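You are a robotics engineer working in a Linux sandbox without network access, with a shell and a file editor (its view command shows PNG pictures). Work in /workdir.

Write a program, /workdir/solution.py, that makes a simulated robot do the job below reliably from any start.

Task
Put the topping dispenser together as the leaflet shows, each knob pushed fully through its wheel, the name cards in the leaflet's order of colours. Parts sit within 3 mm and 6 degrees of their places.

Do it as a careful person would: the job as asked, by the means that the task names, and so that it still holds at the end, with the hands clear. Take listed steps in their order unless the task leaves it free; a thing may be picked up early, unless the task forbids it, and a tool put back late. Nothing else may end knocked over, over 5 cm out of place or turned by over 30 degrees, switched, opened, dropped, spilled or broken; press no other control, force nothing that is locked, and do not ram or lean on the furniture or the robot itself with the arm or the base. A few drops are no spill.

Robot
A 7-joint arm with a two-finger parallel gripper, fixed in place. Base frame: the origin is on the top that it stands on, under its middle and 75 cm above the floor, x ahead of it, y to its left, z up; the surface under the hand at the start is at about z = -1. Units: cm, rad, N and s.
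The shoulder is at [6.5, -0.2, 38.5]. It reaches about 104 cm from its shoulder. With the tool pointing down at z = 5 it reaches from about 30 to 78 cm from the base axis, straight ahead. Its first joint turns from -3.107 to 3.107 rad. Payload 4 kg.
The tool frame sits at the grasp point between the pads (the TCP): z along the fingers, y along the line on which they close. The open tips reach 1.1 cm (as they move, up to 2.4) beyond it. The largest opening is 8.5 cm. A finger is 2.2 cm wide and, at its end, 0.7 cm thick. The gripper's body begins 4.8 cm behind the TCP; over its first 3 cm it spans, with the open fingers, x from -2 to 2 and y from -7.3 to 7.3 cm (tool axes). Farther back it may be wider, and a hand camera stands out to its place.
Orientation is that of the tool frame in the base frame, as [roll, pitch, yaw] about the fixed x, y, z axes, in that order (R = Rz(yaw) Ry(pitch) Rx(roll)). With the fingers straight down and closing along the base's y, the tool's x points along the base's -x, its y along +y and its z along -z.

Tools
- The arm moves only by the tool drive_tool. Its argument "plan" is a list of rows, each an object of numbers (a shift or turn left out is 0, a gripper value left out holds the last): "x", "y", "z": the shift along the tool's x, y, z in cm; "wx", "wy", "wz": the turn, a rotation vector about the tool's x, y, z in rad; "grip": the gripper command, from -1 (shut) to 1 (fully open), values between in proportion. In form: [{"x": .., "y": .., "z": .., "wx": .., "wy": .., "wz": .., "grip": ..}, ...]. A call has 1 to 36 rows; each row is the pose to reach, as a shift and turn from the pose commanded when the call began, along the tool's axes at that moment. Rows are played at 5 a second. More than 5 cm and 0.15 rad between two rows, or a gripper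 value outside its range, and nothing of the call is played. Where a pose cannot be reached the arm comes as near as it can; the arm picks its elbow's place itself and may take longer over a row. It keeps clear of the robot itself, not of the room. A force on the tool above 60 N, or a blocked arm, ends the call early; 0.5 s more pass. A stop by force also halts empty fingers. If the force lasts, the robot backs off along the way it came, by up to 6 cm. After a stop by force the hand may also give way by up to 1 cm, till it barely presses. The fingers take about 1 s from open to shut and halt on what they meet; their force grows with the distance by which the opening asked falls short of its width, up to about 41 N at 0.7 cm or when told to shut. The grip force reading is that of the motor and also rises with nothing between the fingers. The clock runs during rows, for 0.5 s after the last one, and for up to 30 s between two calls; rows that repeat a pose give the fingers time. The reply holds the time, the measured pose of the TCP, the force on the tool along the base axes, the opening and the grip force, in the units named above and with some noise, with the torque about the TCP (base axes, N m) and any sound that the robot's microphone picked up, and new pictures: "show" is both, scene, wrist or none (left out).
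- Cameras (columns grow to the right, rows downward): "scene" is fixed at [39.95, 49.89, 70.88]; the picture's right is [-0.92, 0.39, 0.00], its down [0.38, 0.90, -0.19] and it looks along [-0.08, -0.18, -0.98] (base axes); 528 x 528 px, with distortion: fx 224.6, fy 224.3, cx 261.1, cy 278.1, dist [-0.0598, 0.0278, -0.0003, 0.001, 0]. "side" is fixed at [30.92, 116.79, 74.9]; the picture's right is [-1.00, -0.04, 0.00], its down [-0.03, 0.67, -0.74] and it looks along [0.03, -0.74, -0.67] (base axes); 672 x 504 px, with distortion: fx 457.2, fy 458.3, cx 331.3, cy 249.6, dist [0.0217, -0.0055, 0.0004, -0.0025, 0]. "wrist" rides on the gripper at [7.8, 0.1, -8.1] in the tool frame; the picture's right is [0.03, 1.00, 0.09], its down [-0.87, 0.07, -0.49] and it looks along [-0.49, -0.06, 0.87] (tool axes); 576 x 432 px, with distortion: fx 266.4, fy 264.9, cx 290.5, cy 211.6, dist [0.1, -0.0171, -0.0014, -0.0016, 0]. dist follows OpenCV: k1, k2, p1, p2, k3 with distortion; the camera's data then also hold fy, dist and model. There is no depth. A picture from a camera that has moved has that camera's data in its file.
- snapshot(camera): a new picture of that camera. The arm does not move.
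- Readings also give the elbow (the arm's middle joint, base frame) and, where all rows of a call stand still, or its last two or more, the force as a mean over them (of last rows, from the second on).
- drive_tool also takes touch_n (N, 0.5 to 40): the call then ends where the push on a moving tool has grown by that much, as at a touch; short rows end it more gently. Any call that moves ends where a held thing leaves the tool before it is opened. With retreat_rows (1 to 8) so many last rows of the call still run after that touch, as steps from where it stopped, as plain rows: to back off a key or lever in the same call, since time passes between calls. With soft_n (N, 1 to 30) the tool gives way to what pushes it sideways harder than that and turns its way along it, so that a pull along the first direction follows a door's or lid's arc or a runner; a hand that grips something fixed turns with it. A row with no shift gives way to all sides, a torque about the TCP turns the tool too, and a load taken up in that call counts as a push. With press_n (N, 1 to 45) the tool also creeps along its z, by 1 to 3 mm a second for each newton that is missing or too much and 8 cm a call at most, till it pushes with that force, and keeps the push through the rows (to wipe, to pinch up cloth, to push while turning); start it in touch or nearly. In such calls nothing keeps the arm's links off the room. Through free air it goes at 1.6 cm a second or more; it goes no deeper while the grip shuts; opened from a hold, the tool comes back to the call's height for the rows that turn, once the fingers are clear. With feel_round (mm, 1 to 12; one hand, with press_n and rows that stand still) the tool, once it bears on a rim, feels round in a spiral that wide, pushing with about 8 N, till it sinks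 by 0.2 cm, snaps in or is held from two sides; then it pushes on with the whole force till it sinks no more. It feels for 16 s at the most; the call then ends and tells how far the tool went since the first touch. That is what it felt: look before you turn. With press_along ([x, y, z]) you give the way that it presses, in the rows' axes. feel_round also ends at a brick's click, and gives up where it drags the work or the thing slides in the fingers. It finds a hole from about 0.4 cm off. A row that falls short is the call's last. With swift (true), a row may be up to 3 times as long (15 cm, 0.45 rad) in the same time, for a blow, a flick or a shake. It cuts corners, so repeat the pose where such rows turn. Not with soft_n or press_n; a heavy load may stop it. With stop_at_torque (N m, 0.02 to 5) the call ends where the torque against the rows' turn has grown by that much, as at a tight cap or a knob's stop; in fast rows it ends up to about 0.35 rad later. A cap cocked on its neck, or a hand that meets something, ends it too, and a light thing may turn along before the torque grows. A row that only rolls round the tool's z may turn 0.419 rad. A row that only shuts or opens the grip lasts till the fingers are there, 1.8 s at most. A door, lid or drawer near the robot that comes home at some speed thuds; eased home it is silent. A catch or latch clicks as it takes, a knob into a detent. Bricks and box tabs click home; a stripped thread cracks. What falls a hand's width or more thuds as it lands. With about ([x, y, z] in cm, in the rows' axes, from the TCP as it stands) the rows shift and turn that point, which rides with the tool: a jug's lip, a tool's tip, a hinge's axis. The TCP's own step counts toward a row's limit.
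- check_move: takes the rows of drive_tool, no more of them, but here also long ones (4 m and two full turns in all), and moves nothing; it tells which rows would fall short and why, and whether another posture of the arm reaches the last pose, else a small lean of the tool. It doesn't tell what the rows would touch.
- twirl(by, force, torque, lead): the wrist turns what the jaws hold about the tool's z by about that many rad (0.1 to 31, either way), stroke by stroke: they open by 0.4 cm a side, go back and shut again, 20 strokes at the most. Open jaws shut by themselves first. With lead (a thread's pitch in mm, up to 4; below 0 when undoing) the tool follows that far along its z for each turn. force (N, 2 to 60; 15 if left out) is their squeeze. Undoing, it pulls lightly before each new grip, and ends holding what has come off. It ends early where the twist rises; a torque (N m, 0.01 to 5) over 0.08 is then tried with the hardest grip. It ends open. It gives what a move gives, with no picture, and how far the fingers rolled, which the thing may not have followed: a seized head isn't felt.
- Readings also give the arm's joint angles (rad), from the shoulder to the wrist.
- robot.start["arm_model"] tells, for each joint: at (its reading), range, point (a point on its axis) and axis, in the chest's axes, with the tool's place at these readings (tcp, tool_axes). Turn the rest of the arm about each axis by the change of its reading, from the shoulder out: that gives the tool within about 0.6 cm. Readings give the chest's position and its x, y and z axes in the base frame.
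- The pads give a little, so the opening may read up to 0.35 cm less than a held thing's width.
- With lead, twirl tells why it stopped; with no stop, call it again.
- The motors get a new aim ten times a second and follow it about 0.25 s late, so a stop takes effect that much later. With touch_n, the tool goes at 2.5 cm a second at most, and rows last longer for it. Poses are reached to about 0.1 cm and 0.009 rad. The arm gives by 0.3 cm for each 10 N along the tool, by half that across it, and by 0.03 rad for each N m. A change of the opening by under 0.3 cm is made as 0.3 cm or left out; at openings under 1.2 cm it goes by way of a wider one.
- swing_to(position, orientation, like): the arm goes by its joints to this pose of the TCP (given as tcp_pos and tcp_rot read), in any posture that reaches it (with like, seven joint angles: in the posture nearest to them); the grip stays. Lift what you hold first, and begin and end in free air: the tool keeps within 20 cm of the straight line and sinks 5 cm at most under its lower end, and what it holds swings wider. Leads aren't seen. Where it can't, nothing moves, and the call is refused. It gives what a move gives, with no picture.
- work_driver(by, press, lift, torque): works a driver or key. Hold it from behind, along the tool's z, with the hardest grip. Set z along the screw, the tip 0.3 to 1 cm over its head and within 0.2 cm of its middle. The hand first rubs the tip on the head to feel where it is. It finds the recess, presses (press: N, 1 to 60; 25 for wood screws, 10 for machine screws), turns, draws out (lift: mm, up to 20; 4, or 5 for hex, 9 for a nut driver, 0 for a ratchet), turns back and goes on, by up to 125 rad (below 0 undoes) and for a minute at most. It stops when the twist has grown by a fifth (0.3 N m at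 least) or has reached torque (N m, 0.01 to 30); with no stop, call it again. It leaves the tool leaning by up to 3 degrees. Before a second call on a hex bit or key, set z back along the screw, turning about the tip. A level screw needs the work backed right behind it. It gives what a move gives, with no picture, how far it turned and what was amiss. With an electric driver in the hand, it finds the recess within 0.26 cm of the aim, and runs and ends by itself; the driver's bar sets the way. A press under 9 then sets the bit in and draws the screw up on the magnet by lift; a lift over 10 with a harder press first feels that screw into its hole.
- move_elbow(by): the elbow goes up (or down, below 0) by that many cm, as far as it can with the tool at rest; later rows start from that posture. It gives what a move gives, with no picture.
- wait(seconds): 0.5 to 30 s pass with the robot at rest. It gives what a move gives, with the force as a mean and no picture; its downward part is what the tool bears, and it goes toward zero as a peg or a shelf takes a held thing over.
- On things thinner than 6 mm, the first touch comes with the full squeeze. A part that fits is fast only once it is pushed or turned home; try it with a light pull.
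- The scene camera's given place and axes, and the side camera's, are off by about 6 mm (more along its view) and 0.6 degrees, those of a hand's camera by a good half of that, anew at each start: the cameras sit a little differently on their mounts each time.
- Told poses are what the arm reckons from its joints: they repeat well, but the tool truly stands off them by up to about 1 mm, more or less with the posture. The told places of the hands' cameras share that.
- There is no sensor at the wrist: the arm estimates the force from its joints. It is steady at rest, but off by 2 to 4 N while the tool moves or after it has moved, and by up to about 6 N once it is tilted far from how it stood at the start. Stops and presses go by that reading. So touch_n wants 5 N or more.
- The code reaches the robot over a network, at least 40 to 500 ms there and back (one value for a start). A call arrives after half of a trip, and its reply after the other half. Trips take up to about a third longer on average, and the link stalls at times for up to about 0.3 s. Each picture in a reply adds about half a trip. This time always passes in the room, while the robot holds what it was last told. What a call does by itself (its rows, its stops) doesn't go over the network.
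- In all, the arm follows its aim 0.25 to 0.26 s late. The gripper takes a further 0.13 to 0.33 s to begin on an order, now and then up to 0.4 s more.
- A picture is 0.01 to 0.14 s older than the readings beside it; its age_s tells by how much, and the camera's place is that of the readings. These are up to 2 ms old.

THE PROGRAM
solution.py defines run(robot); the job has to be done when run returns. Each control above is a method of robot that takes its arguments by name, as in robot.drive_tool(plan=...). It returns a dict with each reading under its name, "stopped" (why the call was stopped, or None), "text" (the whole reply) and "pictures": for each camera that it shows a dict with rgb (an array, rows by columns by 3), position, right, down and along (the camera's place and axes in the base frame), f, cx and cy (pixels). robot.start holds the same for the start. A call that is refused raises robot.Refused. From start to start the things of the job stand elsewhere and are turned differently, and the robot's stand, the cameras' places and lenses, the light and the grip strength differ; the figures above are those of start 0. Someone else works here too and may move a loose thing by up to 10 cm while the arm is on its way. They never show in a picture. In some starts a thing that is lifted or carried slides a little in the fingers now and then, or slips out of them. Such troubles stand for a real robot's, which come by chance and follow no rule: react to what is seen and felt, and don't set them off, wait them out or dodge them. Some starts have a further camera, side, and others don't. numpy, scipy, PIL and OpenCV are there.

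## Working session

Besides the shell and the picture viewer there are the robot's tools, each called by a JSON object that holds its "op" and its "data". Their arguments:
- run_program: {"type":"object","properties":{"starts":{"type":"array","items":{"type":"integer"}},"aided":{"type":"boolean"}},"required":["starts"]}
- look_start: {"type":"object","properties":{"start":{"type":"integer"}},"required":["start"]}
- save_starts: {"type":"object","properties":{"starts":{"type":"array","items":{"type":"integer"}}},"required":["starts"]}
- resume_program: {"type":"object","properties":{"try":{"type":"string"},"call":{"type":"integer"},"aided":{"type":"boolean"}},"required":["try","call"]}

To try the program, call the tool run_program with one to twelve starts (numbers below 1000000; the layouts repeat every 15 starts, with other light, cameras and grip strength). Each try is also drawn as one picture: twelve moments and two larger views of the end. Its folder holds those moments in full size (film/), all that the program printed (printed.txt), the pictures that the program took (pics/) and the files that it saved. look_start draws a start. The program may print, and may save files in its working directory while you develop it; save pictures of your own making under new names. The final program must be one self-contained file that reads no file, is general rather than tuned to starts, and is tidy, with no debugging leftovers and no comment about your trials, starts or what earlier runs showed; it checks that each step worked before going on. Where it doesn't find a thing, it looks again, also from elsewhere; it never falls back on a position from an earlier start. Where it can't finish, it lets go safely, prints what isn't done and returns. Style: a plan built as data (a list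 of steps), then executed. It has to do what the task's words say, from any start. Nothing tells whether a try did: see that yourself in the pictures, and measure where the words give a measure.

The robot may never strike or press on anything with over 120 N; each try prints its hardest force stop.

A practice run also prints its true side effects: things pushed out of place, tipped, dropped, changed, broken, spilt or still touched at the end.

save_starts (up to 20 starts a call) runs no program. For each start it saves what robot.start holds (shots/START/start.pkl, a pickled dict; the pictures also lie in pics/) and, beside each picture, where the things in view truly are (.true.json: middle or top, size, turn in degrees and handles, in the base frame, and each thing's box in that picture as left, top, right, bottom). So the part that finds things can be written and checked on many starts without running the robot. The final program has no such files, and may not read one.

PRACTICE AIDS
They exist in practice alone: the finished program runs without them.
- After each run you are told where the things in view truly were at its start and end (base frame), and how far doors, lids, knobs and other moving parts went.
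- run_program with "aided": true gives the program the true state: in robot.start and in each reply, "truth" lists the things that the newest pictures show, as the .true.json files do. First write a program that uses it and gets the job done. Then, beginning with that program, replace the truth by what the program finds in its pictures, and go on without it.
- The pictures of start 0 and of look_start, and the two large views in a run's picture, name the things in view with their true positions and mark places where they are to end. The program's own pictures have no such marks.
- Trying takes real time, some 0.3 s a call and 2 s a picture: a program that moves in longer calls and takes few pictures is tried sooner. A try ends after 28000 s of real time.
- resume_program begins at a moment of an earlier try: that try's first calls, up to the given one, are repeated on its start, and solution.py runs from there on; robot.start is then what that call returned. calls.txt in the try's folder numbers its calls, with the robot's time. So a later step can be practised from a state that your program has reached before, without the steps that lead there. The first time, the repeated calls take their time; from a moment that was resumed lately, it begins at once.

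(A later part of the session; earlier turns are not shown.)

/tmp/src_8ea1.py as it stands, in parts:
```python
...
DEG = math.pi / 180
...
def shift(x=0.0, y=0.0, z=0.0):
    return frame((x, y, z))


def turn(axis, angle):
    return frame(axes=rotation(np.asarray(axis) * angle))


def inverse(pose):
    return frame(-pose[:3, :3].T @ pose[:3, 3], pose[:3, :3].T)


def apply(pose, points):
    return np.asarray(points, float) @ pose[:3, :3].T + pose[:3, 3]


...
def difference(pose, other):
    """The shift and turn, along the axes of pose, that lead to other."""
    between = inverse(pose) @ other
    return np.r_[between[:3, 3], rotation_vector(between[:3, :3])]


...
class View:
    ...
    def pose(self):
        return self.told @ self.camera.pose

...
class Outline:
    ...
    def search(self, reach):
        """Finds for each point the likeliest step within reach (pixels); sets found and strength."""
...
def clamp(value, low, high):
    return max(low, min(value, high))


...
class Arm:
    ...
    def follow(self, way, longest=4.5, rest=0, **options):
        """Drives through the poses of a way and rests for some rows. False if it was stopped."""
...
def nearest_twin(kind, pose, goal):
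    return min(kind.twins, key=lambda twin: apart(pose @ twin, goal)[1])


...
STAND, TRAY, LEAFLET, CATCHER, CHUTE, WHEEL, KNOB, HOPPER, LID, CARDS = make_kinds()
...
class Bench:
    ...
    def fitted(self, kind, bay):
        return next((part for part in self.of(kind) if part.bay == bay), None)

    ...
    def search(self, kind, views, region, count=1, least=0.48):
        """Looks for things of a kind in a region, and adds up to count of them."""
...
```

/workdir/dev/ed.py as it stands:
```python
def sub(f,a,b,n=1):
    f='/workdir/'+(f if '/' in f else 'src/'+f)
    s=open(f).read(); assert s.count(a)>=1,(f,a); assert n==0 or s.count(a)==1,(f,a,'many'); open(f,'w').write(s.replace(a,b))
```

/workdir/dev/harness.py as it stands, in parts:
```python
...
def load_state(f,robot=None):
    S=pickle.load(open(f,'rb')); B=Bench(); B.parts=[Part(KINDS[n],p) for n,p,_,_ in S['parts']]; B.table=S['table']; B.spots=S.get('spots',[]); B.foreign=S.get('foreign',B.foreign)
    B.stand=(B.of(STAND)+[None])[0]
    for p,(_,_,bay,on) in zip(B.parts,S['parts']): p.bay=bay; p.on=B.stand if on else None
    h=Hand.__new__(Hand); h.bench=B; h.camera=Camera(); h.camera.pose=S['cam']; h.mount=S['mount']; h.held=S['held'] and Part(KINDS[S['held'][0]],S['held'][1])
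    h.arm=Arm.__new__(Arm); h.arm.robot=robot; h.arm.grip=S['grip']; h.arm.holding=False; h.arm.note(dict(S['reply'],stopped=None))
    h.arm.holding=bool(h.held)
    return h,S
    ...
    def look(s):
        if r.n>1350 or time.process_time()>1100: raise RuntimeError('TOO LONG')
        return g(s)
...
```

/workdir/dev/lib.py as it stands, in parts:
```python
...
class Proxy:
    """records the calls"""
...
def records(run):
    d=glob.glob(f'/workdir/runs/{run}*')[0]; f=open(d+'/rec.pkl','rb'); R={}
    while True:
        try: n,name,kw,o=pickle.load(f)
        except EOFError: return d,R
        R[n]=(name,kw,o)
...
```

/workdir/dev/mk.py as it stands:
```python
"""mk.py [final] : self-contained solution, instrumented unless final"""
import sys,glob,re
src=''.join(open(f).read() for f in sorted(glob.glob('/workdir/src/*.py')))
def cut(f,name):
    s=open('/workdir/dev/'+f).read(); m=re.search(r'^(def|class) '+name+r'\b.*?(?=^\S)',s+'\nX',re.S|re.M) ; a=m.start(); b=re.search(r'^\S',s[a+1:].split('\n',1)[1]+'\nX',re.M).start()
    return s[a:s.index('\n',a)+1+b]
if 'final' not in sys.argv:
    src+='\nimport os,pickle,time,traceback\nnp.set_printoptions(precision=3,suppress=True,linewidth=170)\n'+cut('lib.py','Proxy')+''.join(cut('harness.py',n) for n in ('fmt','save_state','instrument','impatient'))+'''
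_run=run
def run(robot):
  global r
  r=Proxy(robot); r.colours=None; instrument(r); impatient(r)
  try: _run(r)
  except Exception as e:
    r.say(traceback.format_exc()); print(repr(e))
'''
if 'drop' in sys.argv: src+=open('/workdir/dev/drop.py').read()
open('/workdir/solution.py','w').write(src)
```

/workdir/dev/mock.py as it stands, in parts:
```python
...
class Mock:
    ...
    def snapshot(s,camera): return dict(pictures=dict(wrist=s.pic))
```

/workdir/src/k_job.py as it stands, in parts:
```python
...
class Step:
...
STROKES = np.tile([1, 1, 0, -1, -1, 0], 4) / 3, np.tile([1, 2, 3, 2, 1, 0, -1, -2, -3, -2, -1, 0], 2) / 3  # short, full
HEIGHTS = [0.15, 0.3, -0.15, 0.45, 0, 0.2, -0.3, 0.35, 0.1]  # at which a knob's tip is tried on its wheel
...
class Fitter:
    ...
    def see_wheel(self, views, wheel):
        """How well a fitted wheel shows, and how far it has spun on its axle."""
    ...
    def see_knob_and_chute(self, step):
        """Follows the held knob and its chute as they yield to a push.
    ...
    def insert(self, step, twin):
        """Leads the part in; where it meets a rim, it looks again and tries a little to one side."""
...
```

View /workdir/v/a.png

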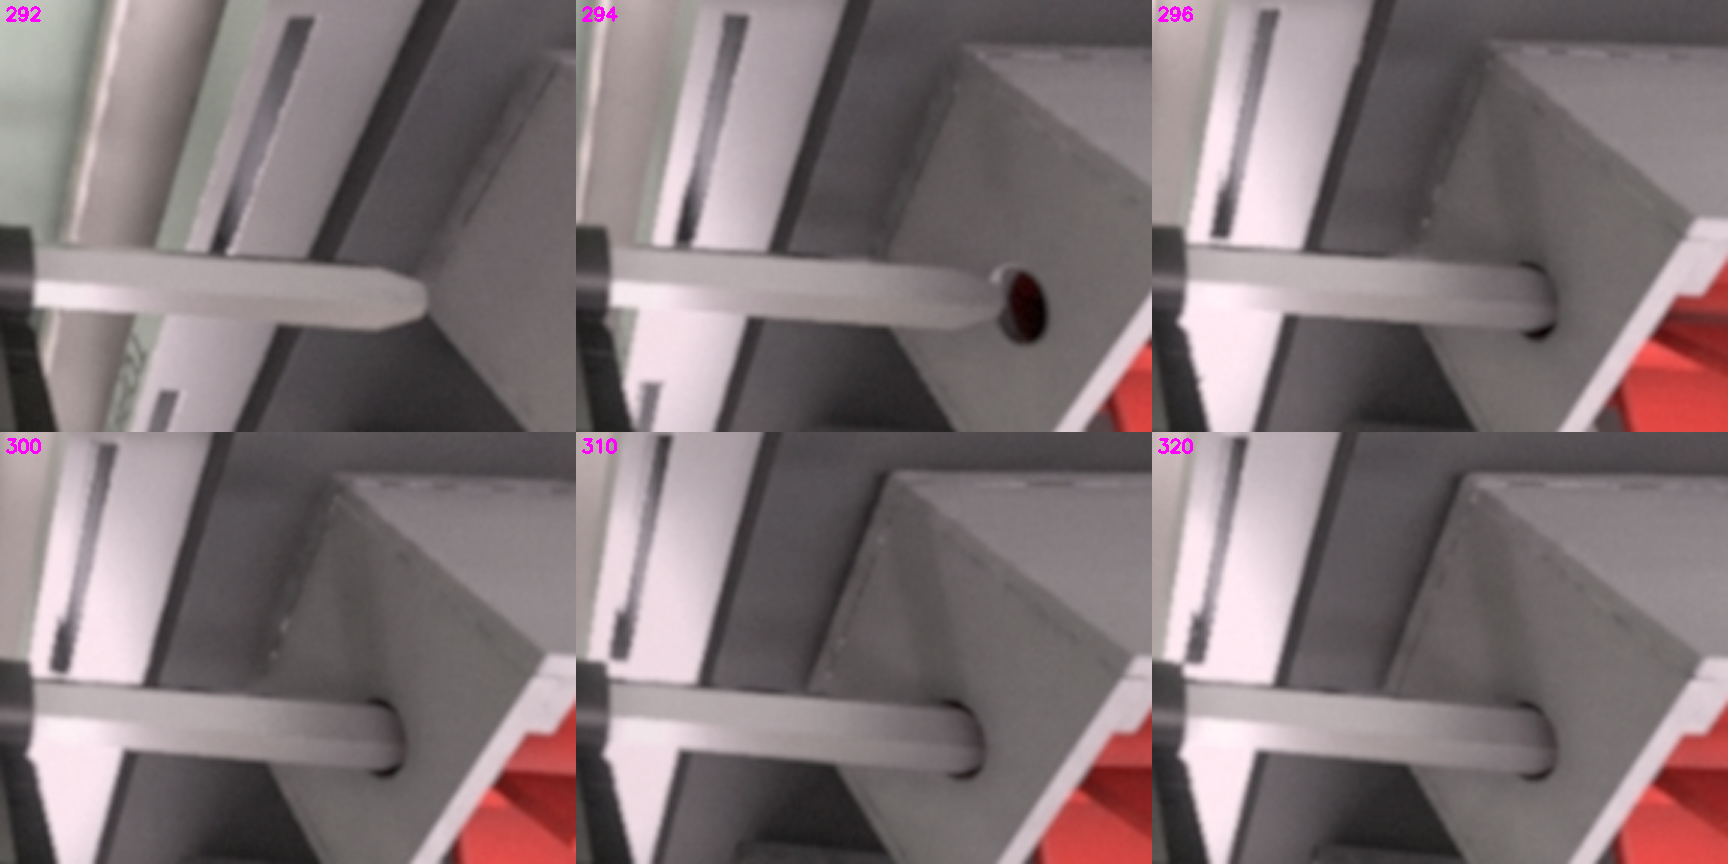

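```bash
cd /workdir/dev; grep -h " take \|TROUBLE\|driven\|push arm\|accept" ../runs/046_start50/log.txt | awk '{n=substr($1,2)+0} n>140 && (n<281|| n>326) && n<565' | cut -c1-130; for r in 042 044; do grep -h " take " ../runs/${r}_start50/log.txt | grep -v "catcher\|lid" | head -9 | cut -c1-80; done; cat res.py; python - <<'E'
from harness import *
d,R=records('046_start50')
for n in (295,297,299,303,315,321,322): print(n,R[n][2]['moment'],R[n][2].get('sound'),R[n][2]['text'][-200:].replace('\n',' ') if n==321 else '')
E
```

```text
[147 407s]  take chute [63.6 -2.4 -0.8] tilt 15 w 5.6
[168 456s]  take chute [46.6 15.6 -0.8] tilt 15 w 5.6
[188 502s]  take chute [81.3  8.  -0.8] tilt 15 w 5.6
[211 559s]  take wheel [51.3 22.8  1.2] tilt 20 w 2.45
[235 616s]  take wheel [61.2 29.1  1.3] tilt 10 w 2.45
[260 671s]  take wheel [72.5 -1.1  1.3] tilt 0 w 2.45
[280 723s]  take knob [65.1 14.3  1.4] tilt 11 w 1.95
[345 919s] TROUBLE in advance it doesn't show in its place
[437 1210s]  accept chute [32.2  2.5 10.7] up [-1. -0. -0.]
[437 1210s]  take chute [30.1 -0.  10.7] tilt 30 w 5.6
[453 1283s]  take chute [ 49.3 -15.9  -0.7] tilt 15 w 5.6
[478 1333s]  take knob [65.1 14.2  1.8] tilt 10 w 1.95
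[481 1345s] TROUBLE in grip it isn't where it was
[496 1387s]  accept orange card [53.6 15.9  1.7] up [ 0.01 -0.39  0.92]
[505 1421s]  accept purple card [60.3 20.8  0.4] up [-0.95  0.28  0.11]
[511 1466s]  accept knob [64.9 13.7  1.9] up [ 0.45  0.1  -0.89]
[514 1496s]  take knob [69.6 19.2  1.5] tilt 8 w 1.95
[532 1541s]     push arm -5.02 short 5.12 lean 0.2 kink 0.1 dip 0.5 F 4 give 0.15 Fz 3 w 1.88 head [1.81 1.25]
[534 1547s]     push arm -5.00 short 5.09 lean 0.3 kink 0.4 dip 0.5 F 8 give 0.49 Fz 4 w 1.88 head [1.79 1.29]
[536 1554s]     push arm -4.89 short 5.09 lean 1.4 kink 1.4 dip 0.5 F 6 give 0.23 Fz 1 w 1.88 head [1.77 1.31]
[538 1560s]     push arm -4.89 short 5.10 lean 0.7 kink 1.0 dip 0.5 F 11 give 0.59 Fz 4 w 1.88 head [1.75 1.35]
[540 1567s]     push arm -4.70 short 5.08 lean 3.8 kink 4.0 dip 0.5 F 6 give 0.16 Fz 0 w 1.88 head [1.73 1.37]
[542 1574s]     push arm -4.92 short 5.07 lean 0.3 kink -0.4 dip 1.3 F 10 give 0.57 Fz 3 w 1.88 head [1.74 1.39]
[544 1580s]     push arm -4.64 short 5.09 lean 4.4 kink 4.5 dip 0.5 F 3 give 0.06 Fz -2 w 1.88 head [1.72 1.41]
[546 1587s]     push arm -4.83 short 5.07 lean 1.4 kink 0.6 dip 1.5 F 9 give 0.54 Fz 4 w 1.88 head [1.7  1.43]
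[548 1593s]     push arm -4.73 short 5.07 lean 2.9 kink 3.0 dip 0.5 F 6 give 0.25 Fz 1 w 1.88 head [1.7  1.44]
[550 1600s]     push arm -4.81 short 5.01 lean 0.9 kink 1.2 dip 0.7 F 11 give 0.68 Fz 4 w 1.88 head [1.68 1.44]
[552 1606s]     push arm -4.88 short 5.02 lean 0.1 kink 0.5 dip 0.5 F 7 give 0.42 Fz 4 w 1.88 head [1.68 1.44]
[554 1613s]     push arm -4.63 short 5.04 lean 4.1 kink 4.2 dip 0.5 F 4 give 0.10 Fz 0 w 1.88 head [1.68 1.45]
[555 1618s] TROUBLE in drive its tip didn't go into the wheel
[123 332s]  take chute [63.6 -2.4 -0.7] tilt 15 w 5.6
[144 382s]  take chute [46.7 15.6 -0.8] tilt 15 w 5.6
[162 455s]  take chute [49.7 15.7 -0.7] tilt 15 w 5.6
[182 504s]  take chute [81.3  8.  -0.8] tilt 15 w 5.6
[205 562s]  take wheel [51.3 22.8  1.3] tilt 20 w 2.45
[233 626s]  take wheel [61.2 29.1  1.3] tilt 10 w 2.45
[309 784s]  take wheel [ 49.3 -16.    1.3] tilt 10 w 2.45
[337 841s]  take wheel [72.5 -1.1  1.3] tilt 0 w 2.45
[357 891s]  take knob [65.1 14.3  1.5] tilt 4 w 1.95
[105 299s]  take chute [63.6 -2.4 -0.7] tilt 15 w 5.6
[126 349s]  take chute [46.7 15.6 -0.8] tilt 15 w 5.6
[146 394s]  take chute [81.3  8.  -0.7] tilt 15 w 5.6
[169 452s]  take wheel [51.3 22.8  1.3] tilt 20 w 2.45
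[193 510s]  take wheel [61.2 29.1  1.3] tilt 10 w 2.45
[218 565s]  take wheel [72.5 -1.1  1.3] tilt 0 w 2.45
[238 616s]  take knob [70.3 18.8  1.5] tilt 10 w 1.95
[287 756s]  take knob [ 28.3 -12.7  10.3] tilt 17 w 1.95
[368 1026s]  take chute [ 41.2 -14.5   0.3] tilt 15 w 5.6
"""res.py RUN:K:END[:TAG] ... : resume script that picks the case by the tool's place"""
import sys,pickle
C=[]
for a in sys.argv[1:]:
    run,k,end,*tag=a.split(':'); tag=tag[0] if tag else f'step{k}'; S=pickle.load(open(f'/workdir/runs/{run}/mine/{tag}.pkl','rb')); print(run,'call',S['n'])
    C.append((list(S['reply']['tcp_pos']),run,int(k),int(end),tag,S['n']))
open('/workdir/solution.py','w').write(f'''import sys
sys.path.insert(0,'/workdir/dev')
from harness import *
def run(robot):
  _,run,k,end,tag,n=min({C},key=lambda c:math.dist(c[0],robot.start['tcp_pos']))
  r=Proxy(robot,n); h,S=load_state(f'/workdir/runs/{{run}}/mine/{{tag}}.pkl',r); r.hand=h; instrument(r); j=job_from(h); r.colours=S['colours']
  try:
    plan=make_plan(r.colours,h.bench.far_bays_first)
    if 'again' in tag: j.recover(plan[k],h.arm.pose[:3,3])
    r.k=k-1
    for step in plan[k:end]:
        why=j.carry_out(step)
        if why: print('NOT DONE',step,why)
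    j.finish()
  except Exception as e:
    r.say(traceback.format_exc()); print(repr(e))
''')
295 [0.19, 0.09, -0.01] None 
297 [0.11, 0.2, 0.05] None 
299 [0.42, 0.32, 0.13] None 
303 [0.45, 0.36, 0.29] None 
315 [0.23, 0.62, 0.18] None 
321 [0.07, 0.35, -0.01] None .227, -1.48] elbow: [20.69, -17.99, 73.6] joints allow a turn about the tool's z of: [2.618, -6.109] chest position: [0.01, -0.0, 38.47] chest axes: [[1.0, 0.0, 0.0], [0.0, 1.0, 0.0], [0.0, 0.0, 1.0]]
322 [0.07, -0.19, -0.01] None 
```

```bash
cd /workdir; cat > dev/exp50.py <<'E'
import sys
sys.path.insert(0,'/workdir/dev')
from harness import *
def setup(robot):
    r=Proxy(robot,296); h,S=load_state('/workdir/runs/046_start50/mine/296.pkl',r); r.hand=h; r.colours=None
    F=Fitter(h); B=h.bench; arm=h.arm; knob=h.held; step=Step(KNOB,-1)
    seat=B.seat(KNOB,-1); twin=nearest_twin(KNOB,arm.pose@knob.pose,seat); grasp=twin@inverse(knob.pose)
    def tool(depth,angle=0,x=0,z=0): return seat@shift(x,depth,z)@turn(Y,angle*DEG)@grasp
    def report(tag):
        o=r.snapshot(camera='wrist'); T=o.get('truth',[]); T=T['things'] if isinstance(T,dict) and 'things' in T else T
        s=F.see_knob_and_chute(step); v=h.look(); w=F.see_wheel([v],B.fitted(WHEEL,-1))
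        near=[(t['name'][-6:],apply(inverse(seat),t['centre']).round(2).tolist()) for t in T if math.dist(t['centre'],seat[:3,3])<7 and t['name'][-4:] in('knob','heel','hute')]
        print(r.n,tag,'arm',difference(seat,arm.pose@inverse(grasp))[:3].round(2),'F',(np.array(arm.reply['force'])@seat[:3,:3]).round(0),np.round(s,2),'wheel',round(w[0],2),round(w[1]/DEG),near)
    return arm,tool,report
E
cat > solution.py <<'E'
import sys
sys.path.insert(0,'/workdir/dev')
from exp50 import *
def run(robot):
    arm,tool,report=setup(robot)
    report('start')
    for g in (0.2,0.45,0.7,0.9,1.1,1.3):
        arm.follow([tool(-5.15+g,0,0,-0.4*g)],0.1,rest=3); report(f'push {g}')
    for d in (-5.2,-5.5,-5.8,-6.1,-6.5):
        arm.follow([tool(d)],0.1,rest=3); report(f'pull {d}')
E
```

```text
(no output)
```

{"op": "resume_program", "data": {"try": "046_start50", "call": 296, "aided": true}}

```text
start 50: the program ran to its end; ended at 812 s after 47 calls; force stops 0; side effects: td knob1 is still touched; picture: runs/047_start50/film.png
truly, at the start (base frame, cm): topping dispenser stand middle [30.9, -1.0, 3.6], turned 49.0 degrees; crumb catcher middle [47.5, -15.8, 0.1], turned 27.0 degrees; granola name card middle [55.0, 13.4, 1.4], turned -133.0 degrees; wheel chute middle [46.6, 15.7, 2.6], turned 61.0 degrees; portion wheel middle [51.3, 22.8, 1.3], turned 40.0 degrees; dispenser knob middle [60.1, 9.8, 1.5], turned 59.0 degrees; topping hopper middle [19.3, -46.3, 5.0], turned 45.0 degrees; hopper lid middle [29.6, -36.3, 0.9], turned 40.0 degrees; raisins name card middle [60.2, 18.9, 1.4], turned -133.0 degrees; wheel chute middle [63.6, -2.4, 2.6], turned 13.0 degrees; portion wheel middle [72.5, -1.1, 1.3], turned 23.0 degrees; dispenser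 knob middle [65.1, 14.3, 1.5], turned 47.0 degrees; topping hopper middle [10.6, -36.7, 5.0], turned 62.0 degrees; hopper lid middle [23.2, -26.2, 0.9], turned 35.0 degrees; almonds name card middle [65.5, 24.4, 1.4], turned -133.0 degrees; wheel chute middle [81.3, 8.0, 2.6], turned 48.0 degrees
truly, at the end (base frame, cm): topping dispenser stand middle [30.9, -1.0, 3.6], turned 48.0 degrees; crumb catcher middle [31.8, -1.7, 0.7], turned 48.0 degrees; granola name card middle [55.0, 13.4, 1.4], turned -133.0 degrees; wheel chute middle [30.0, -0.1, 9.6], turned 48.0 degrees; portion wheel middle [24.4, -9.1, 12.4], turned 54.0 degrees; dispenser knob middle [60.1, 9.8, 1.5], turned 59.0 degrees; topping hopper middle [19.3, -46.3, 5.0], turned 45.0 degrees; hopper lid middle [29.6, -36.3, 0.9], turned 40.0 degrees; raisins name card middle [60.2, 18.9, 1.4], turned -133.0 degrees; wheel chute middle [23.8, -8.7, 10.8], turned 49.0 degrees; portion wheel middle [36.8, 7.7, 11.3], turned 48.0 degrees; dispenser knob middle [28.9, -13.2, 11.5], turned 48.0 degrees; topping hopper middle [10.6, -36.7, 5.0], turned 62.0 degrees; hopper lid middle [23.2, -26.2, 0.9], turned 35.0 degrees; almonds name card middle [65.5, 24.4, 1.4], turned -133.0 degrees; wheel chute middle [36.8, 7.7, 9.6], turned 48.0 degrees
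299 start arm [-0.02 -5.24  0.01] F [ 0. -1. -0.] [ 5.26 -0.12  0.13] wheel 0.53 5 [(' wheel', [-0.03, 1.37, -0.05]), (' chute', [-0.1, 1.44, -1.75]), ('r knob', [-0.16, -5.29, 0.07])]
303 push 0.2 arm [-0.03 -5.03 -0.04] F [-2. -4.  1.] [5.14 0.1  0.39] wheel 0.57 5 [(' wheel', [-0.03, 1.51, -0.05]), (' chute', [-0.03, 1.5, -1.75]), ('r knob', [-0.14, -5.0, 0.07])]
307 push 0.45 arm [-0.02 -5.02 -0.06] F [-1. -7.  2.] [5.15 0.14 0.26] wheel 0.52 5 [(' wheel', [-0.03, 1.51, -0.05]), (' chute', [-0.03, 1.5, -1.75]), ('r knob', [-0.14, -5.0, 0.07])]
311 push 0.7 arm [-0.03 -4.99 -0.11] F [ -1. -10.   4.] [5.14 0.38 0.92] wheel 0.5 5 [(' wheel', [-0.03, 1.51, 0.05]), (' chute', [-0.09, 1.58, -1.75]), ('r knob', [-0.14, -5.0, 0.07])]
315 push 0.9 arm [-0.01 -4.85 -0.13] F [ -1. -12.   6.] [5.09 1.48 2.95] wheel 0.53 5 [(' wheel', [-0.02, 1.65, 0.05]), (' chute', [-0.09, 1.58, -1.75]), ('r knob', [-0.13, -4.86, 0.07])]
319 push 1.1 arm [ 0.01 -4.78 -0.17] F [ -1. -14.   6.] [5.03 1.35 2.94] wheel 0.52 5 [(' wheel', [-0.02, 1.65, 0.05]), (' chute', [-0.09, 1.58, -1.75]), ('r knob', [-0.06, -4.8, 0.07])]
323 push 1.3 arm [ 0.02 -4.68 -0.19] F [ -1. -15.   7.] [4.95 1.81 3.67] wheel 0.5 5 [(' wheel', [-0.02, 1.65, 0.05]), (' chute', [-0.09, 1.58, -1.75]), ('r knob', [-0.13, -4.72, 0.07])]
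327 pull -5.2 arm [-0.   -5.22 -0.04] F [-0. -2. -1.] [5.35 1.13 2.84] wheel 0.31 18 [(' wheel', [-0.05, 1.08, 0.35]), (' chute', [-0.11, 1.3, -1.35]), ('r knob', [-0.09, -5.22, 0.17])]
331 pull -5.5 arm [ 0.01 -5.49 -0.01] F [-1. -0. -2.] [5.59 0.79 2.58] wheel 0.18 -13 [(' wheel', [-0.07, 0.8, 0.55]), (' chute', [-0.05, 1.08, -1.15]), ('r knob', [-0.1, -5.5, 0.17])]
335 pull -5.8 arm [-0.03 -5.74 -0.03] F [-1.  0. -1.] [5.81 0.55 2.33] wheel 0.16 -11 [(' wheel', [-0.09, 0.52, 0.75]), (' chute', [-0.14, 0.87, -1.05]), ('r knob', [-0.19, -5.71, 0.17])]
339 pull -6.1 arm [-0.01 -6.02  0.  ] F [-1.  2. -1.] [6.1  0.39 2.63] wheel 0.12 -2 [(' wheel', [-0.04, 0.16, 0.85]), (' chute', [-0.14, 0.73, -0.85]), ('r knob', [-0.06, -6.0, 0.17])]
343 pull -6.5 arm [-0.01 -6.44 -0.03] F [-1.  2. -0.] [6.51 0.27 2.46] wheel 0.12 3 [(' wheel', [0.0, -0.33, 1.05]), (' chute', [-0.1, 0.38, -0.55]), ('r knob', [-0.09, -6.42, 0.17])]
```

```bash
cd /workdir/dev; python - <<'E'
import re,glob,numpy as np
for d in sorted(glob.glob('/workdir/runs/04[246]*')):
    cur=[];out=[]
    for L in list(open(d+'/log.txt'))+['STEP']:
        m=re.search(r'push arm (\S+) short (\S+) lean (\S+).* F (\S+) give (\S+)',L)
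        if m: cur.append([float(x) for x in m.groups()])
        if 'STEP' in L and cur:
            a=np.array(cur); cur=[]
            f=lambda lo,hi,c:(lambda s:np.median(s) if len(s) else np.nan)(a[(a[:,1]>lo)&(a[:,1]<=hi),c])
            out.append(' '.join(f'{f(lo,hi,4):.2f}'.lstrip('0') for lo,hi in ((4.6,5.1),(3.8,4.5),(2.5,3.8),(1.1,2.5),(0.3,1.1)))+f' n{len(a)} F{f(1.1,3.8,3):.0f}')
    print(d[-11:],' | '.join(out))
E
```

```text
042_start41 .38 .32 .38 .37 .38 n25 F6 | .26 .31 .37 .37 .38 n26 F8 | .21 .28 .35 .37 .38 n24 F8
042_start42 .18 .30 .31 .35 .36 n29 F8 | .23 .31 .30 .34 .34 n22 F7 | .25 .35 .42 .39 .40 n28 F7
042_start45 .17 .29 .33 .35 .37 n23 F7 | .14 .29 .33 .36 .36 n24 F7 | .14 .26 .35 nan nan n8 F8 | nan nan .41 .36 .38 n18 F7
042_start46 .09 .34 .33 .35 .37 n24 F7 | .29 .35 .36 .37 .41 n27 F7
042_start49 .21 .32 .35 .30 .32 n23 F7 | .25 .27 .34 .34 .35 n23 F7 | .23 .33 .39 .37 .38 n26 F6
042_start50 .62 nan nan nan nan n21 Fnan | .26 .28 .29 .35 .30 n21 F8 | .23 .28 .33 .35 .38 n23 F9
042_start51 .32 .36 .38 .40 .41 n31 F6 | .32 .36 .39 .39 .41 n28 F7 | .30 .35 .38 .40 .41 n27 F8
042_start52 .17 .25 .43 nan nan n10 F7 | nan nan .35 .34 .34 n15 F6 | .08 .14 .18 .21 .23 n18 F6 | nan nan nan nan nan n1 Fnan
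044_start38 .00 .25 .31 .31 .58 n35 F5 | .12 .24 .29 .23 .29 n30 F6 | .13 .31 .34 .27 .36 n28 F6
044_start45 .10 .33 .32 .34 .61 n35 F6 | .12 .33 .33 .30 .37 n25 F7 | .14 .28 .33 .26 .37 n31 F6
044_start46 .09 .26 .36 .37 .28 n24 F8 | .21 .40 .42 .44 .40 n32 F10
044_start50 .73 nan nan nan nan n11 Fnan
044_start51 .20 .33 .36 .38 .36 n26 F8 | .21 .31 .36 .38 .38 n26 F9
044_start52 .18 .30 .33 .31 .37 n26 F6 | .10 .31 .33 .34 .33 n25 F7 | .12 .21 .27 .29 .28 n21 F6
044_start53 .15 .35 .34 .33 .36 n24 F6 | -0.04 .35 .37 .34 .37 n24 F6 | .10 .28 .33 .24 .27 n28 F7
044_start54 .13 .26 .29 .26 .26 n32 F8 | .20 .33 .31 .29 .25 n24 F7 | .13 .29 .30 .26 .31 n40 F5
044_start55 .10 .34 .34 .34 .35 n25 F5 | .14 .27 .30 .33 .35 n25 F6 | .12 .32 .32 .31 .37 n24 F5
046_start38 .15 .29 .33 .31 .31 n21 F6 | .11 .29 .35 .36 .29 n23 F6 | .10 .26 .37 .34 .41 n26 F7
046_start45 .25 .34 .36 .39 .34 n26 F6 | .25 .31 .34 .35 .36 n24 F6 | .25 .34 .38 .39 .34 n27 F7
046_start50 .37 nan nan nan nan n12 Fnan | .42 nan nan nan nan n12 Fnan
046_start56 
046_start57 .18 .27 .37 .38 .33 n33 F9 | .27 .35 .32 .35 .31 n24 F8 | .16 .29 .36 .39 .32 n24 F8
046_start58 .12 .29 .35 .33 .38 n24 F6 | .14 .31 .36 .39 .37 n26 F6 | .21 .32 .36 .34 .36 n25 F6
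046_start59 .16 .31 .33 .34 .33 n23 F8 | .26 .44 .43 .38 .39 n33 F11 | .24 .34 .38 .35 .35 n26 F8
046_start60 .17 .24 .30 .31 .30 n23 F6 | .02 .17 .27 .30 .25 n20 F6 | .13 .18 .28 .30 .29 n22 F6
```

```bash
cd /workdir; cat > solution.py <<'E'
import sys
sys.path.insert(0,'/workdir/dev')
from exp50 import *
def run(robot):
    arm,tool,report=setup(robot)
    P=tool(0)
    def reached(): return (arm.pose[:3,3]-P[:3,3])@(tool(1)[:3,3]-P[:3,3])
    give=0
    for g in (0.4,0.7,0.9,1.0,1.1,1.1,1.1,1.1,1.2,1.2,1.2,1.2,1.2,1.2):
        d=reached(); G=np.linspace(give,g,24)
        arm.follow([tool(d+x,22*s,0,-0.05-0.45*x) for x,s in zip(G,STROKES[1])],rest=1); give=g-(reached()-d); report(f'push {g} {give:.2f} w {arm.opening}')
E
```

```text
(no output)
```

{"op": "resume_program", "data": {"try": "046_start50", "call": 296, "aided": true}}

```text
start 50: the program ran to its end; ended at 866 s after 56 calls; force stops 0; side effects: td knob1 is still touched; picture: runs/048_start50/film.png
truly, at the start (base frame, cm): topping dispenser stand middle [30.9, -1.0, 3.6], turned 49.0 degrees; crumb catcher middle [47.5, -15.8, 0.1], turned 27.0 degrees; granola name card middle [55.0, 13.4, 1.4], turned -133.0 degrees; wheel chute middle [46.6, 15.7, 2.6], turned 61.0 degrees; portion wheel middle [51.3, 22.8, 1.3], turned 40.0 degrees; dispenser knob middle [60.1, 9.8, 1.5], turned 59.0 degrees; topping hopper middle [19.3, -46.3, 5.0], turned 45.0 degrees; hopper lid middle [29.6, -36.3, 0.9], turned 40.0 degrees; raisins name card middle [60.2, 18.9, 1.4], turned -133.0 degrees; wheel chute middle [63.6, -2.4, 2.6], turned 13.0 degrees; portion wheel middle [72.5, -1.1, 1.3], turned 23.0 degrees; dispenser knob middle [65.1, 14.3, 1.5], turned 47.0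 degrees; topping hopper middle [10.6, -36.7, 5.0], turned 62.0 degrees; hopper lid middle [23.2, -26.2, 0.9], turned 35.0 degrees; almonds name card middle [65.5, 24.4, 1.4], turned -133.0 degrees; wheel chute middle [81.3, 8.0, 2.6], turned 48.0 degrees
truly, at the end (base frame, cm): topping dispenser stand middle [30.8, -0.9, 3.6], turned 48.0 degrees; crumb catcher middle [31.8, -1.7, 0.7], turned 48.0 degrees; granola name card middle [55.0, 13.4, 1.4], turned -133.0 degrees; wheel chute middle [29.9, -0.1, 9.6], turned 48.0 degrees; portion wheel middle [22.5, -7.7, 11.8], turned 48.0 degrees; dispenser knob middle [60.1, 9.8, 1.5], turned 59.0 degrees; topping hopper middle [19.3, -46.3, 5.0], turned 45.0 degrees; hopper lid middle [29.6, -36.3, 0.9], turned 40.0 degrees; raisins name card middle [60.2, 18.9, 1.4], turned -133.0 degrees; wheel chute middle [22.6, -7.8, 9.8], turned 48.0 degrees; portion wheel middle [36.9, 7.6, 11.3], turned 48.0 degrees; dispenser knob middle [24.2, -9.2, 11.8], turned 50.0 degrees; topping hopper middle [10.6, -36.7, 5.0], turned 62.0 degrees; hopper lid middle [23.2, -26.2, 0.9], turned 35.0 degrees; almonds name card middle [65.5, 24.4, 1.4], turned -133.0 degrees; wheel chute middle [36.9, 7.7, 9.6], turned 48.0 degrees
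 8 [(' wheel', [-0.08, 1.72, 0.05]), (' chute', [-0.09, 1.58, -1.75]), ('r knob', [-0.12, -4.58, -0.03])]
308 push 0.9 0.44 w 1.93 arm [-0.08 -4.1  -0.26] F [-1. -8.  4.] [4.32 2.02 4.68] wheel 0.61 11 [(' wheel', [-0.01, 1.79, 0.05]), (' chute', [-0.09, 1.58, -1.75]), ('r knob', [-0.16, -4.08, 0.06])]
312 push 1.0 0.58 w 1.93 arm [-0.07 -3.68 -0.24] F [ -3. -11.   5.] [3.94 2.39 5.12] wheel 0.39 5 [(' wheel', [-0.01, 1.79, 0.15]), (' chute', [-0.09, 1.58, -1.65]), ('r knob', [-0.13, -3.66, 0.06])]
316 push 1.1 0.62 w 1.93 arm [-0.04 -3.2  -0.28] F [ -1. -12.   5.] [3.51 2.87 6.07] wheel 0.4 7 [(' wheel', [-0.07, 1.86, 0.15]), (' chute', [-0.08, 1.72, -1.65]), ('r knob', [-0.11, -3.23, 0.16])]
320 push 1.1 0.63 w 1.93 arm [-0.01 -2.74 -0.34] F [ -2. -11.   5.] [3.05 2.92 6.56] wheel 0.33 11 [(' wheel', [-0.07, 1.86, 0.25]), (' chute', [-0.08, 1.72, -1.65]), ('r knob', [-0.15, -2.74, 0.16])]
324 push 1.1 0.58 w 1.93 arm [-0.04 -2.21 -0.31] F [ -1. -11.   4.] [2.58 3.05 6.66] wheel 0.33 15 [(' wheel', [-0.07, 1.86, 0.25]), (' chute', [-0.08, 1.72, -1.65]), ('r knob', [-0.04, -2.25, 0.16])]
328 push 1.1 0.61 w 1.88 arm [-0.05 -1.73 -0.33] F [ -1. -11.   5.] [2.13 3.53 7.59] wheel 0.39 16 [(' wheel', [-0.14, 1.94, 0.25]), (' chute', [-0.08, 1.72, -1.65]), ('r knob', [-0.08, -1.75, 0.26])]
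332 push 1.2 0.66 w 1.88 arm [-0.   -1.2  -0.35] F [ -2. -10.   3.] [1.64 3.43 7.41] wheel 0.39 18 [(' wheel', [-0.14, 1.94, 0.25]), (' chute', [-0.22, 1.73, -1.65]), ('r knob', [-0.12, -1.25, 0.26])]
336 push 1.2 0.52 w 1.88 arm [-0.01 -0.5  -0.37] F [-2. -7.  3.] [0.92 3.7  8.05] wheel 0.35 21 [(' wheel', [-0.14, 1.94, 0.25]), (' chute', [-0.22, 1.73, -1.65]), ('r knob', [-0.15, -0.47, 0.25])]
340 push 1.2 0.99 w 1.88 arm [-0.01 -0.29 -0.22] F [ 1. -9.  0.] [0.8  5.4  7.64] wheel 0.28 21 [(' wheel', [-0.27, 2.09, 0.45]), (' chute', [-0.15, 1.79, -1.55]), ('r knob', [-0.28, -0.32, 0.45])]
344 push 1.2 1.17 w 1.88 arm [-0.08 -0.26 -0.25] F [ 2. -9.  1.] [0.77 5.27 6.58] wheel 0.32 21 [(' wheel', [-0.27, 2.09, 0.45]), (' chute', [-0.15, 1.79, -1.55]), ('r knob', [-0.2, -0.25, 0.45])]
348 push 1.2 1.18 w 1.88 arm [-0.05 -0.23 -0.18] F [  0. -10.  -1.] [0.78 5.58 6.63] wheel 0.38 28 [(' wheel', [-0.21, 2.02, 0.45]), (' chute', [-0.22, 1.87, -1.55]), ('r knob', [-0.2, -0.25, 0.45])]
352 push 1.2 1.20 w 1.88 arm [-0.05 -0.22 -0.23] F [  0. -12.  -0.] [0.77 5.57 6.37] wheel 0.45 29 [(' wheel', [-0.13, 2.08, 0.45]), (' chute', [-0.22, 1.87, -1.55]), ('r knob', [-0.2, -0.25, 0.45])]
```

```bash
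cd /workdir/dev; grep -n "HEIGHTS\|before_finger\|far = " ../src/*.py | cut -c1-160; sed -n '/def drive/,/def line_up_wheel/p' ../src/k_job.py
```

```text
../src/d_view.py:285:        before_finger = (vague & (ranges < 12)).all(0) & (body in view.riders and RIM in body.shape.finishes)
../src/d_view.py:286:        keep = (behind > np.where(vague & ~before_finger, 3, -0.05)).all(0) & (size > np.where(shiny, 0.1, 0.2))
../src/d_view.py:287:        keep = np.repeat(np.arange(len(keep)), keep * (1 + 5 * before_finger))  # there, held glass shows best
../src/k_job.py:18:HEIGHTS = [0.15, 0.3, -0.15, 0.45, 0, 0.2, -0.3, 0.35, 0.1]  # at which a knob's tip is tried on its wheel
../src/k_job.py:161:                far = part.kind is HOPPER and apart(before, part.pose)[0] > 0.45  # glass suits many an edge
../src/k_job.py:377:        short, give, dip, sag, bearing, stalls, heights = -reached(), 0.0, 0.0, 0.0, 0.0, 0, iter(HEIGHTS)
../src/k_job.py:378:        while stalls < len(HEIGHTS) and reached() < 0.8:
    def drive(self, step, twin, until):
        """Pushes a knob through its tight wheel till it is short of its seat by until, or needs a new grip.

        It is turned to and fro so that a light push is enough; the arm's give tells the push. It bears down by as
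        much as keeps the chute from tipping, and the hand follows it as it yields and creeps between the pads.
        At the very end the hand leans away, to keep off the chute.
        """
        def tool(angle, depth, dip, down=0.05):
            return (bench.stand.pose @ seat @ shift(0, depth + KNOB_HEAD, -down) @ turn(X, -dip * DEG)
                    @ shift(y=-KNOB_HEAD) @ turn(Y, angle) @ grasp)

        def reached():
            return difference(bench.stand.pose @ seat, arm.pose @ inverse(grasp))[1]

        def free(angle):
            pose = tool(angle, -1, 0)
            return strain(joints_for(pose)) < math.inf and room.hand_gap(pose, arm.opening) > 0

        arm, bench, room, knob = self.arm, self.bench, self.bench.room(), self.hand.held
        seat, grasp = inverse(bench.stand.pose) @ bench.seat(KNOB, step.bay), twin @ inverse(knob.pose)
        ends = [[0, *itertools.takewhile(free, np.linspace(0, side * KNOB.twist, 12)[1:])][-1] for side in (-1, 1)]
        short, give, dip, sag, bearing, stalls, heights = -reached(), 0.0, 0.0, 0.0, 0.0, 0, iter(HEIGHTS)
        while stalls < len(HEIGHTS) and reached() < 0.8:
            depth, strokes = reached(), STROKES[int(short > 0.3 or stalls % 2)]
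            gives = np.linspace(give, clamp(give + 0.35, 0.35, 0.6 + 0.02 * stalls), len(strokes))
            dips = np.linspace(dip, np.interp(short, (0.2, 0.33), (-2, sag + (0.5 if until else 3))), len(strokes))
            angles = np.interp(strokes, (-1, 0, 1), (ends[0], 0, ends[1]))
            arm.follow(map(tool, angles, depth + gives, dips, bearing + 0.4 * np.maximum(gives, 0)), rest=1)
            gain = reached() - depth
            give, dip = max(gives[-1] - gain, 0), dips[-1]
            short, lean, kink = self.see_knob_and_chute(step)
            head = apply(knob.pose, KNOB_HEAD * Y)
            if until:
                grasp = grasp @ frame((apply(inverse(grasp), KNOB_HEAD * Y) - head) * (1, 0, 1))
            if short < (3 if head[2] < 0.5 else until - 0.05) or short < 0.12 + 0.02 * stalls and gain < 0.1 < give - 0.3:
                break
            sag, bearing = clamp(sag + 0.5 * (kink - 2.5), 0, 5), 0.05 + clamp(0.1 * (lean - 1.5), 0, 0.3)
            if short > 4.95 and (give > 0.28 or lean > 3):  # its tip has met the end of the wheel's hub
                give, bearing, stalls = -0.5, -next(heights), stalls + 1
            elif gain < 0.05:
                stalls += 1
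                give = give if stalls % 3 else -0.1
            give = min(give, 0.2 if lean > 5 else math.inf)
        if short > 4.75:
            arm.follow([tool(0, reached() - 0.3, 0, 0), tool(0, -7, 0, 0)], 0.2, rest=1)
            raise Trouble("its tip didn't go into the wheel")
        relaxed = functools.partial(tool, depth=reached() + (0 if until else 0.1), dip=min(dip, 1))
        self.line_up_wheel(step, relaxed, ends, 0 if until else 4)

    def line_up_wheel(self, step, tool, ends, tries):
```

```bash
cd /workdir/dev; python - <<'E'
from ed import sub
sub('k_job.py','''HEIGHTS = [0.15, 0.3, -0.15, 0.45, 0, 0.2, -0.3, 0.35, 0.1]  # at which a knob's tip is tried on its wheel
''','''LIGHT_PUSH, FIRM_PUSH = 0.6, 1.35  # as the arm's give
''')
sub('k_job.py','''        It is turned to and fro so that a light push is enough; the arm's give tells the push. It bears down by as
        much as keeps the chute from tipping, and the hand follows it as it yields and creeps between the pads.
''','''        It is turned to and fro, and pushed only as firmly as it needs to go on. It bears down by as much as
        keeps the chute from tipping, and the hand follows it as it yields and creeps between the pads.
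''')
sub('k_job.py','''        short, give, dip, sag, bearing, stalls, heights = -reached(), 0.0, 0.0, 0.0, 0.0, 0, iter(HEIGHTS)
        while stalls < len(HEIGHTS) and reached() < 0.8:''','''        short, push, give, dip, sag, bearing, stalls = -reached(), LIGHT_PUSH, 0.0, 0.0, 0.0, 0.0, 0
        while stalls < 12 and reached() < 0.8:''')
sub('k_job.py','''clamp(give + 0.35, 0.35, 0.6 + 0.02 * stalls)''','''clamp(give + push - 0.25, 0.35, push)''')
sub('k_job.py','''            if short > 4.95 and (give > 0.28 or lean > 3):  # its tip has met the end of the wheel's hub
                give, bearing, stalls = -0.5, -next(heights), stalls + 1
            elif gain < 0.05:
''','''            if gives[-1] > push - 0.1:
                push = clamp(push + (0.7 * (0.2 - gain) if short > 0.3 else 0.03), LIGHT_PUSH, FIRM_PUSH)
            if gain < 0.05:
''')
sub('k_job.py','''            if short < (3 if head[2] < 0.5 else until - 0.05) or short < 0.12 + 0.02 * stalls and gain < 0.1 < give - 0.3:
''','''            home = short < 0.12 + 0.015 * stalls and gain < 0.1 and give > 0.4
            if home or short < (3 if head[2] < 0.5 else until - 0.05):
''')
E
cat ../src/j_choice.py | sed -n 1,168p
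```

```text
# ----------------------------------------------------------------------------------------------
# Choosing a part, a grasp and a way round to put it
# ----------------------------------------------------------------------------------------------

HOVER, LIFT, STANDOFF = 7.0, 2.5, 3.0
TO_FINGERTIPS = turn(Y, -33 * DEG)  # from the tool's z to the camera's line of sight to them


@dataclass(eq=False)
class Target:
    pose: np.ndarray  # where a part is let go
    way_out: np.ndarray  # from there to where it is just free
    final: bool = True  # False on the table
    twist: float = 0.0

    def offset(self, standoff):
        return self.way_out + standoff * unit(self.way_out)

    def barred(self, kind, room):
        """Whether a part of a kind would run into something on its way in."""
        return any(room.gap(moved(self.pose, share * self.offset(STANDOFF)), kind.hull) < 0.1 for share in (0, 0.5, 1))

    def tools(self, grasp, share):
        """The tool's pose there; with a twist, the two at a share of it."""
        if not self.twist:
            return [self.pose @ grasp]
        return [self.pose @ turn(Y, side * share * self.twist) @ grasp for side in (-1, 1)]

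    def effort(self, grasp):
        """How awkward a grasp is there. Part of the twist will do, at a cost."""
        return min(cost + max(effort(tool, self.offset(STANDOFF)) for tool in self.tools(grasp, share))
                   for share, cost in ((1, 0), (0.55, 5))[:1 + bool(self.twist)])


@dataclass
class Transfer:
    part: Part
    grasp: Grasp
    target: Target
    twin: np.ndarray
    cost: float

    def stations(self):
        """Where the hand takes the part and where it lets go: its pose, its way from there and its opening."""
        return [(self.part.place @ self.grasp.pose, LIFT * Z, self.grasp.opening)] + [
            (tool, self.target.offset(STANDOFF), release_opening(self.grasp.width))
            for tool in self.target.tools(self.twin @ self.grasp.pose, 0.55)]

    def meets(self, other):
        """Whether the hand or the part would run into another part."""
        room = Room([other], -math.inf)
        return self.target.barred(self.part.kind, room) or any(crowding(*at, room) == math.inf for at in self.stations())


def backed(tool, cm=HOVER):
    return tool @ shift(z=-cm)


def release_opening(width):
    return max(width + 0.7, 1.3)


def effort(tool, offset):
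    """How awkward it is to be at a pose, to back off from it and to move from it by an offset."""
    if tilt(tool) > 62 * DEG:
        return math.inf
    grazing = max(tilt(tool @ TO_FINGERTIPS) - 50 * DEG, 0)
    return (3 * tilt(tool) ** 2 + 6 * grazing ** 2
            + max(strain(joints_for(pose)) for pose in (tool, backed(tool), moved(tool, offset))))


def crowding(tool, offset, opening, room):
    """How near the hand comes to things meanwhile."""
    gap = 0.8
    for pose in (tool, *(backed(tool, cm) for cm in (1, 2.5, 4.5, HOVER)), moved(tool, offset / 2), moved(tool, offset)):
        gap = room.hand_gap(pose, opening, gap)
        if gap < 0.08:
            return math.inf
    return 2 * (0.8 - gap) ** 2


class Chooser:
    """Weighs the ways to move one of some like parts."""

    def __init__(self, bench, parts, grasps=None):
        self.bench, self.parts, self.kind = bench, parts, parts[0].kind
        self.rooms, self.crowdings = {part: bench.room(part) for part in parts}, {}
        self.takes = [(grasp, part, effort(part.place @ grasp.pose, LIFT * Z))
                      for grasp in grasps or self.kind.grasps for part in parts]
        self.takes = [take for take in self.takes if take[2] < math.inf]

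    def crowding(self, part, tool, offset, opening):
        key = part, (tool.round(3) + 0.0).tobytes(), opening
        if key not in self.crowdings:
            self.crowdings[key] = crowding(tool, offset, opening, self.rooms[part])
        return self.crowdings[key]

    def options(self, target):
        for grasp, takes in itertools.groupby(self.takes, key=lambda take: take[0]):
            if grasp.cost < 0.5 or not target.final:
                puts = [(twin, target.effort(twin @ grasp.pose)) for twin in self.kind.twins]
                for (_, part, take), (twin, put) in itertools.product(takes, puts):
                    if put < math.inf:
                        turning = 0.5 * apart(part.place, target.pose @ twin)[1]
                        yield Transfer(part, grasp, target, twin, grasp.cost + take + put + turning)

    def transfer(self, target):
        """The easiest way to bring a part to a target in one grasp, or None."""
        bars = [part for part in self.bench.strays() if target.barred(self.kind, Room([part], -math.inf))]
        best, least = None, math.inf
        for option in sorted(self.options(target), key=lambda option: option.cost):
            if option.cost < least and all(bar is option.part for bar in bars):
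                take, *puts = option.stations()
                option.cost += self.crowding(option.part, *take)
                if option.cost < least:
                    option.cost += (max(self.crowding(option.part, *put) for put in puts)
                                    + 0.03 * np.abs(joints_for(take[0]) - joints_for(puts[0][0])).max())
                if option.cost < least:
                    best, least = option, option.cost
        return best

    def towards(self, target):
        """The next transfer on the way to a target: right there, of a part in the way, or to a stop. Or None."""
        return (self.transfer(target) or self.unblock(target)
                or self.detour(lambda part: Chooser(self.bench, [part]).transfer(target), self.kind.rests))

    def unblock(self, target):
        """A way to lay aside another part that is in the way of a transfer to a target, or None."""
        strays = self.bench.strays()
        wanted = Chooser(self.bench.without(strays), self.parts).transfer(target)
        for stray in strays if wanted else ():
            if stray is not wanted.part and wanted.meets(stray):
                transfer = Chooser(self.bench, [stray]).detour(lambda laid: not wanted.meets(laid), stray.kind.rests[:1])
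                if transfer:
                    return transfer
        return None

    def detour(self, suits, rests):
        """A way to lay a part on the table so that it suits, or else on a face from which it can be turned so."""
        second_best = None
        for rest in rests:
            for stop in itertools.islice(table_places(self.bench, self.parts[0], rest), 80):
                transfer = self.transfer(stop)
                if transfer and suits(Part(self.kind, stop.pose)):
                    return transfer
                if rest is not rests[0]:
                    second_best = second_best or transfer
        return second_best


def table_places(bench, part, attitude):
    """Free places on the table for a part in an attitude: near, handy and roomy ones first, and well spread."""
    def dislike(spot):
        return (0.3 * math.dist(spot, middle) + abs(math.hypot(*spot[:2]) - 52)
                - 3 * min(cdist([spot[:2]], taken).min(), 12))

    kind, middle = part.kind, part.middle
    parts = bench.parts + [Part(DOORSTEP, bench.stand.pose)]
    taken = np.vstack([bench.foreign] + [apply(part.place, part.kind.hull.skin) for part in parts])[:, :2]
    room, attitude, spots = Room(parts, -math.inf), lying(kind.shape, attitude)[0], sorted(bench.spots, key=dislike)
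    attitude = moved(attitude, -apply(attitude, kind.shape.middle) * (1, 1, 0))
    while spots:
        for yaw in (0, 45, -45, 90, -90, 135, -135, 180):
            pose = frame(spots[0]) @ turn(Z, heading(bench.stand.pose) + yaw * DEG) @ attitude
            if room.gap(pose, kind.hull) > 1 and kind.hull.distance(apply(inverse(pose), bench.foreign)).min() > 3:
                yield Target(pose, 0.3 * Z, final=False)
        spots = [spot for spot in spots if math.dist(spot, spots[0]) > 7]
```

```bash
cd /workdir; python dev/mk.py && python -c "import solution" && cp -r src /tmp/src_bak13; df -h /workdir | tail -1; du -sh runs
```

```text
/dev/vda        252G   16G   66G  19% /
14G	runs
```

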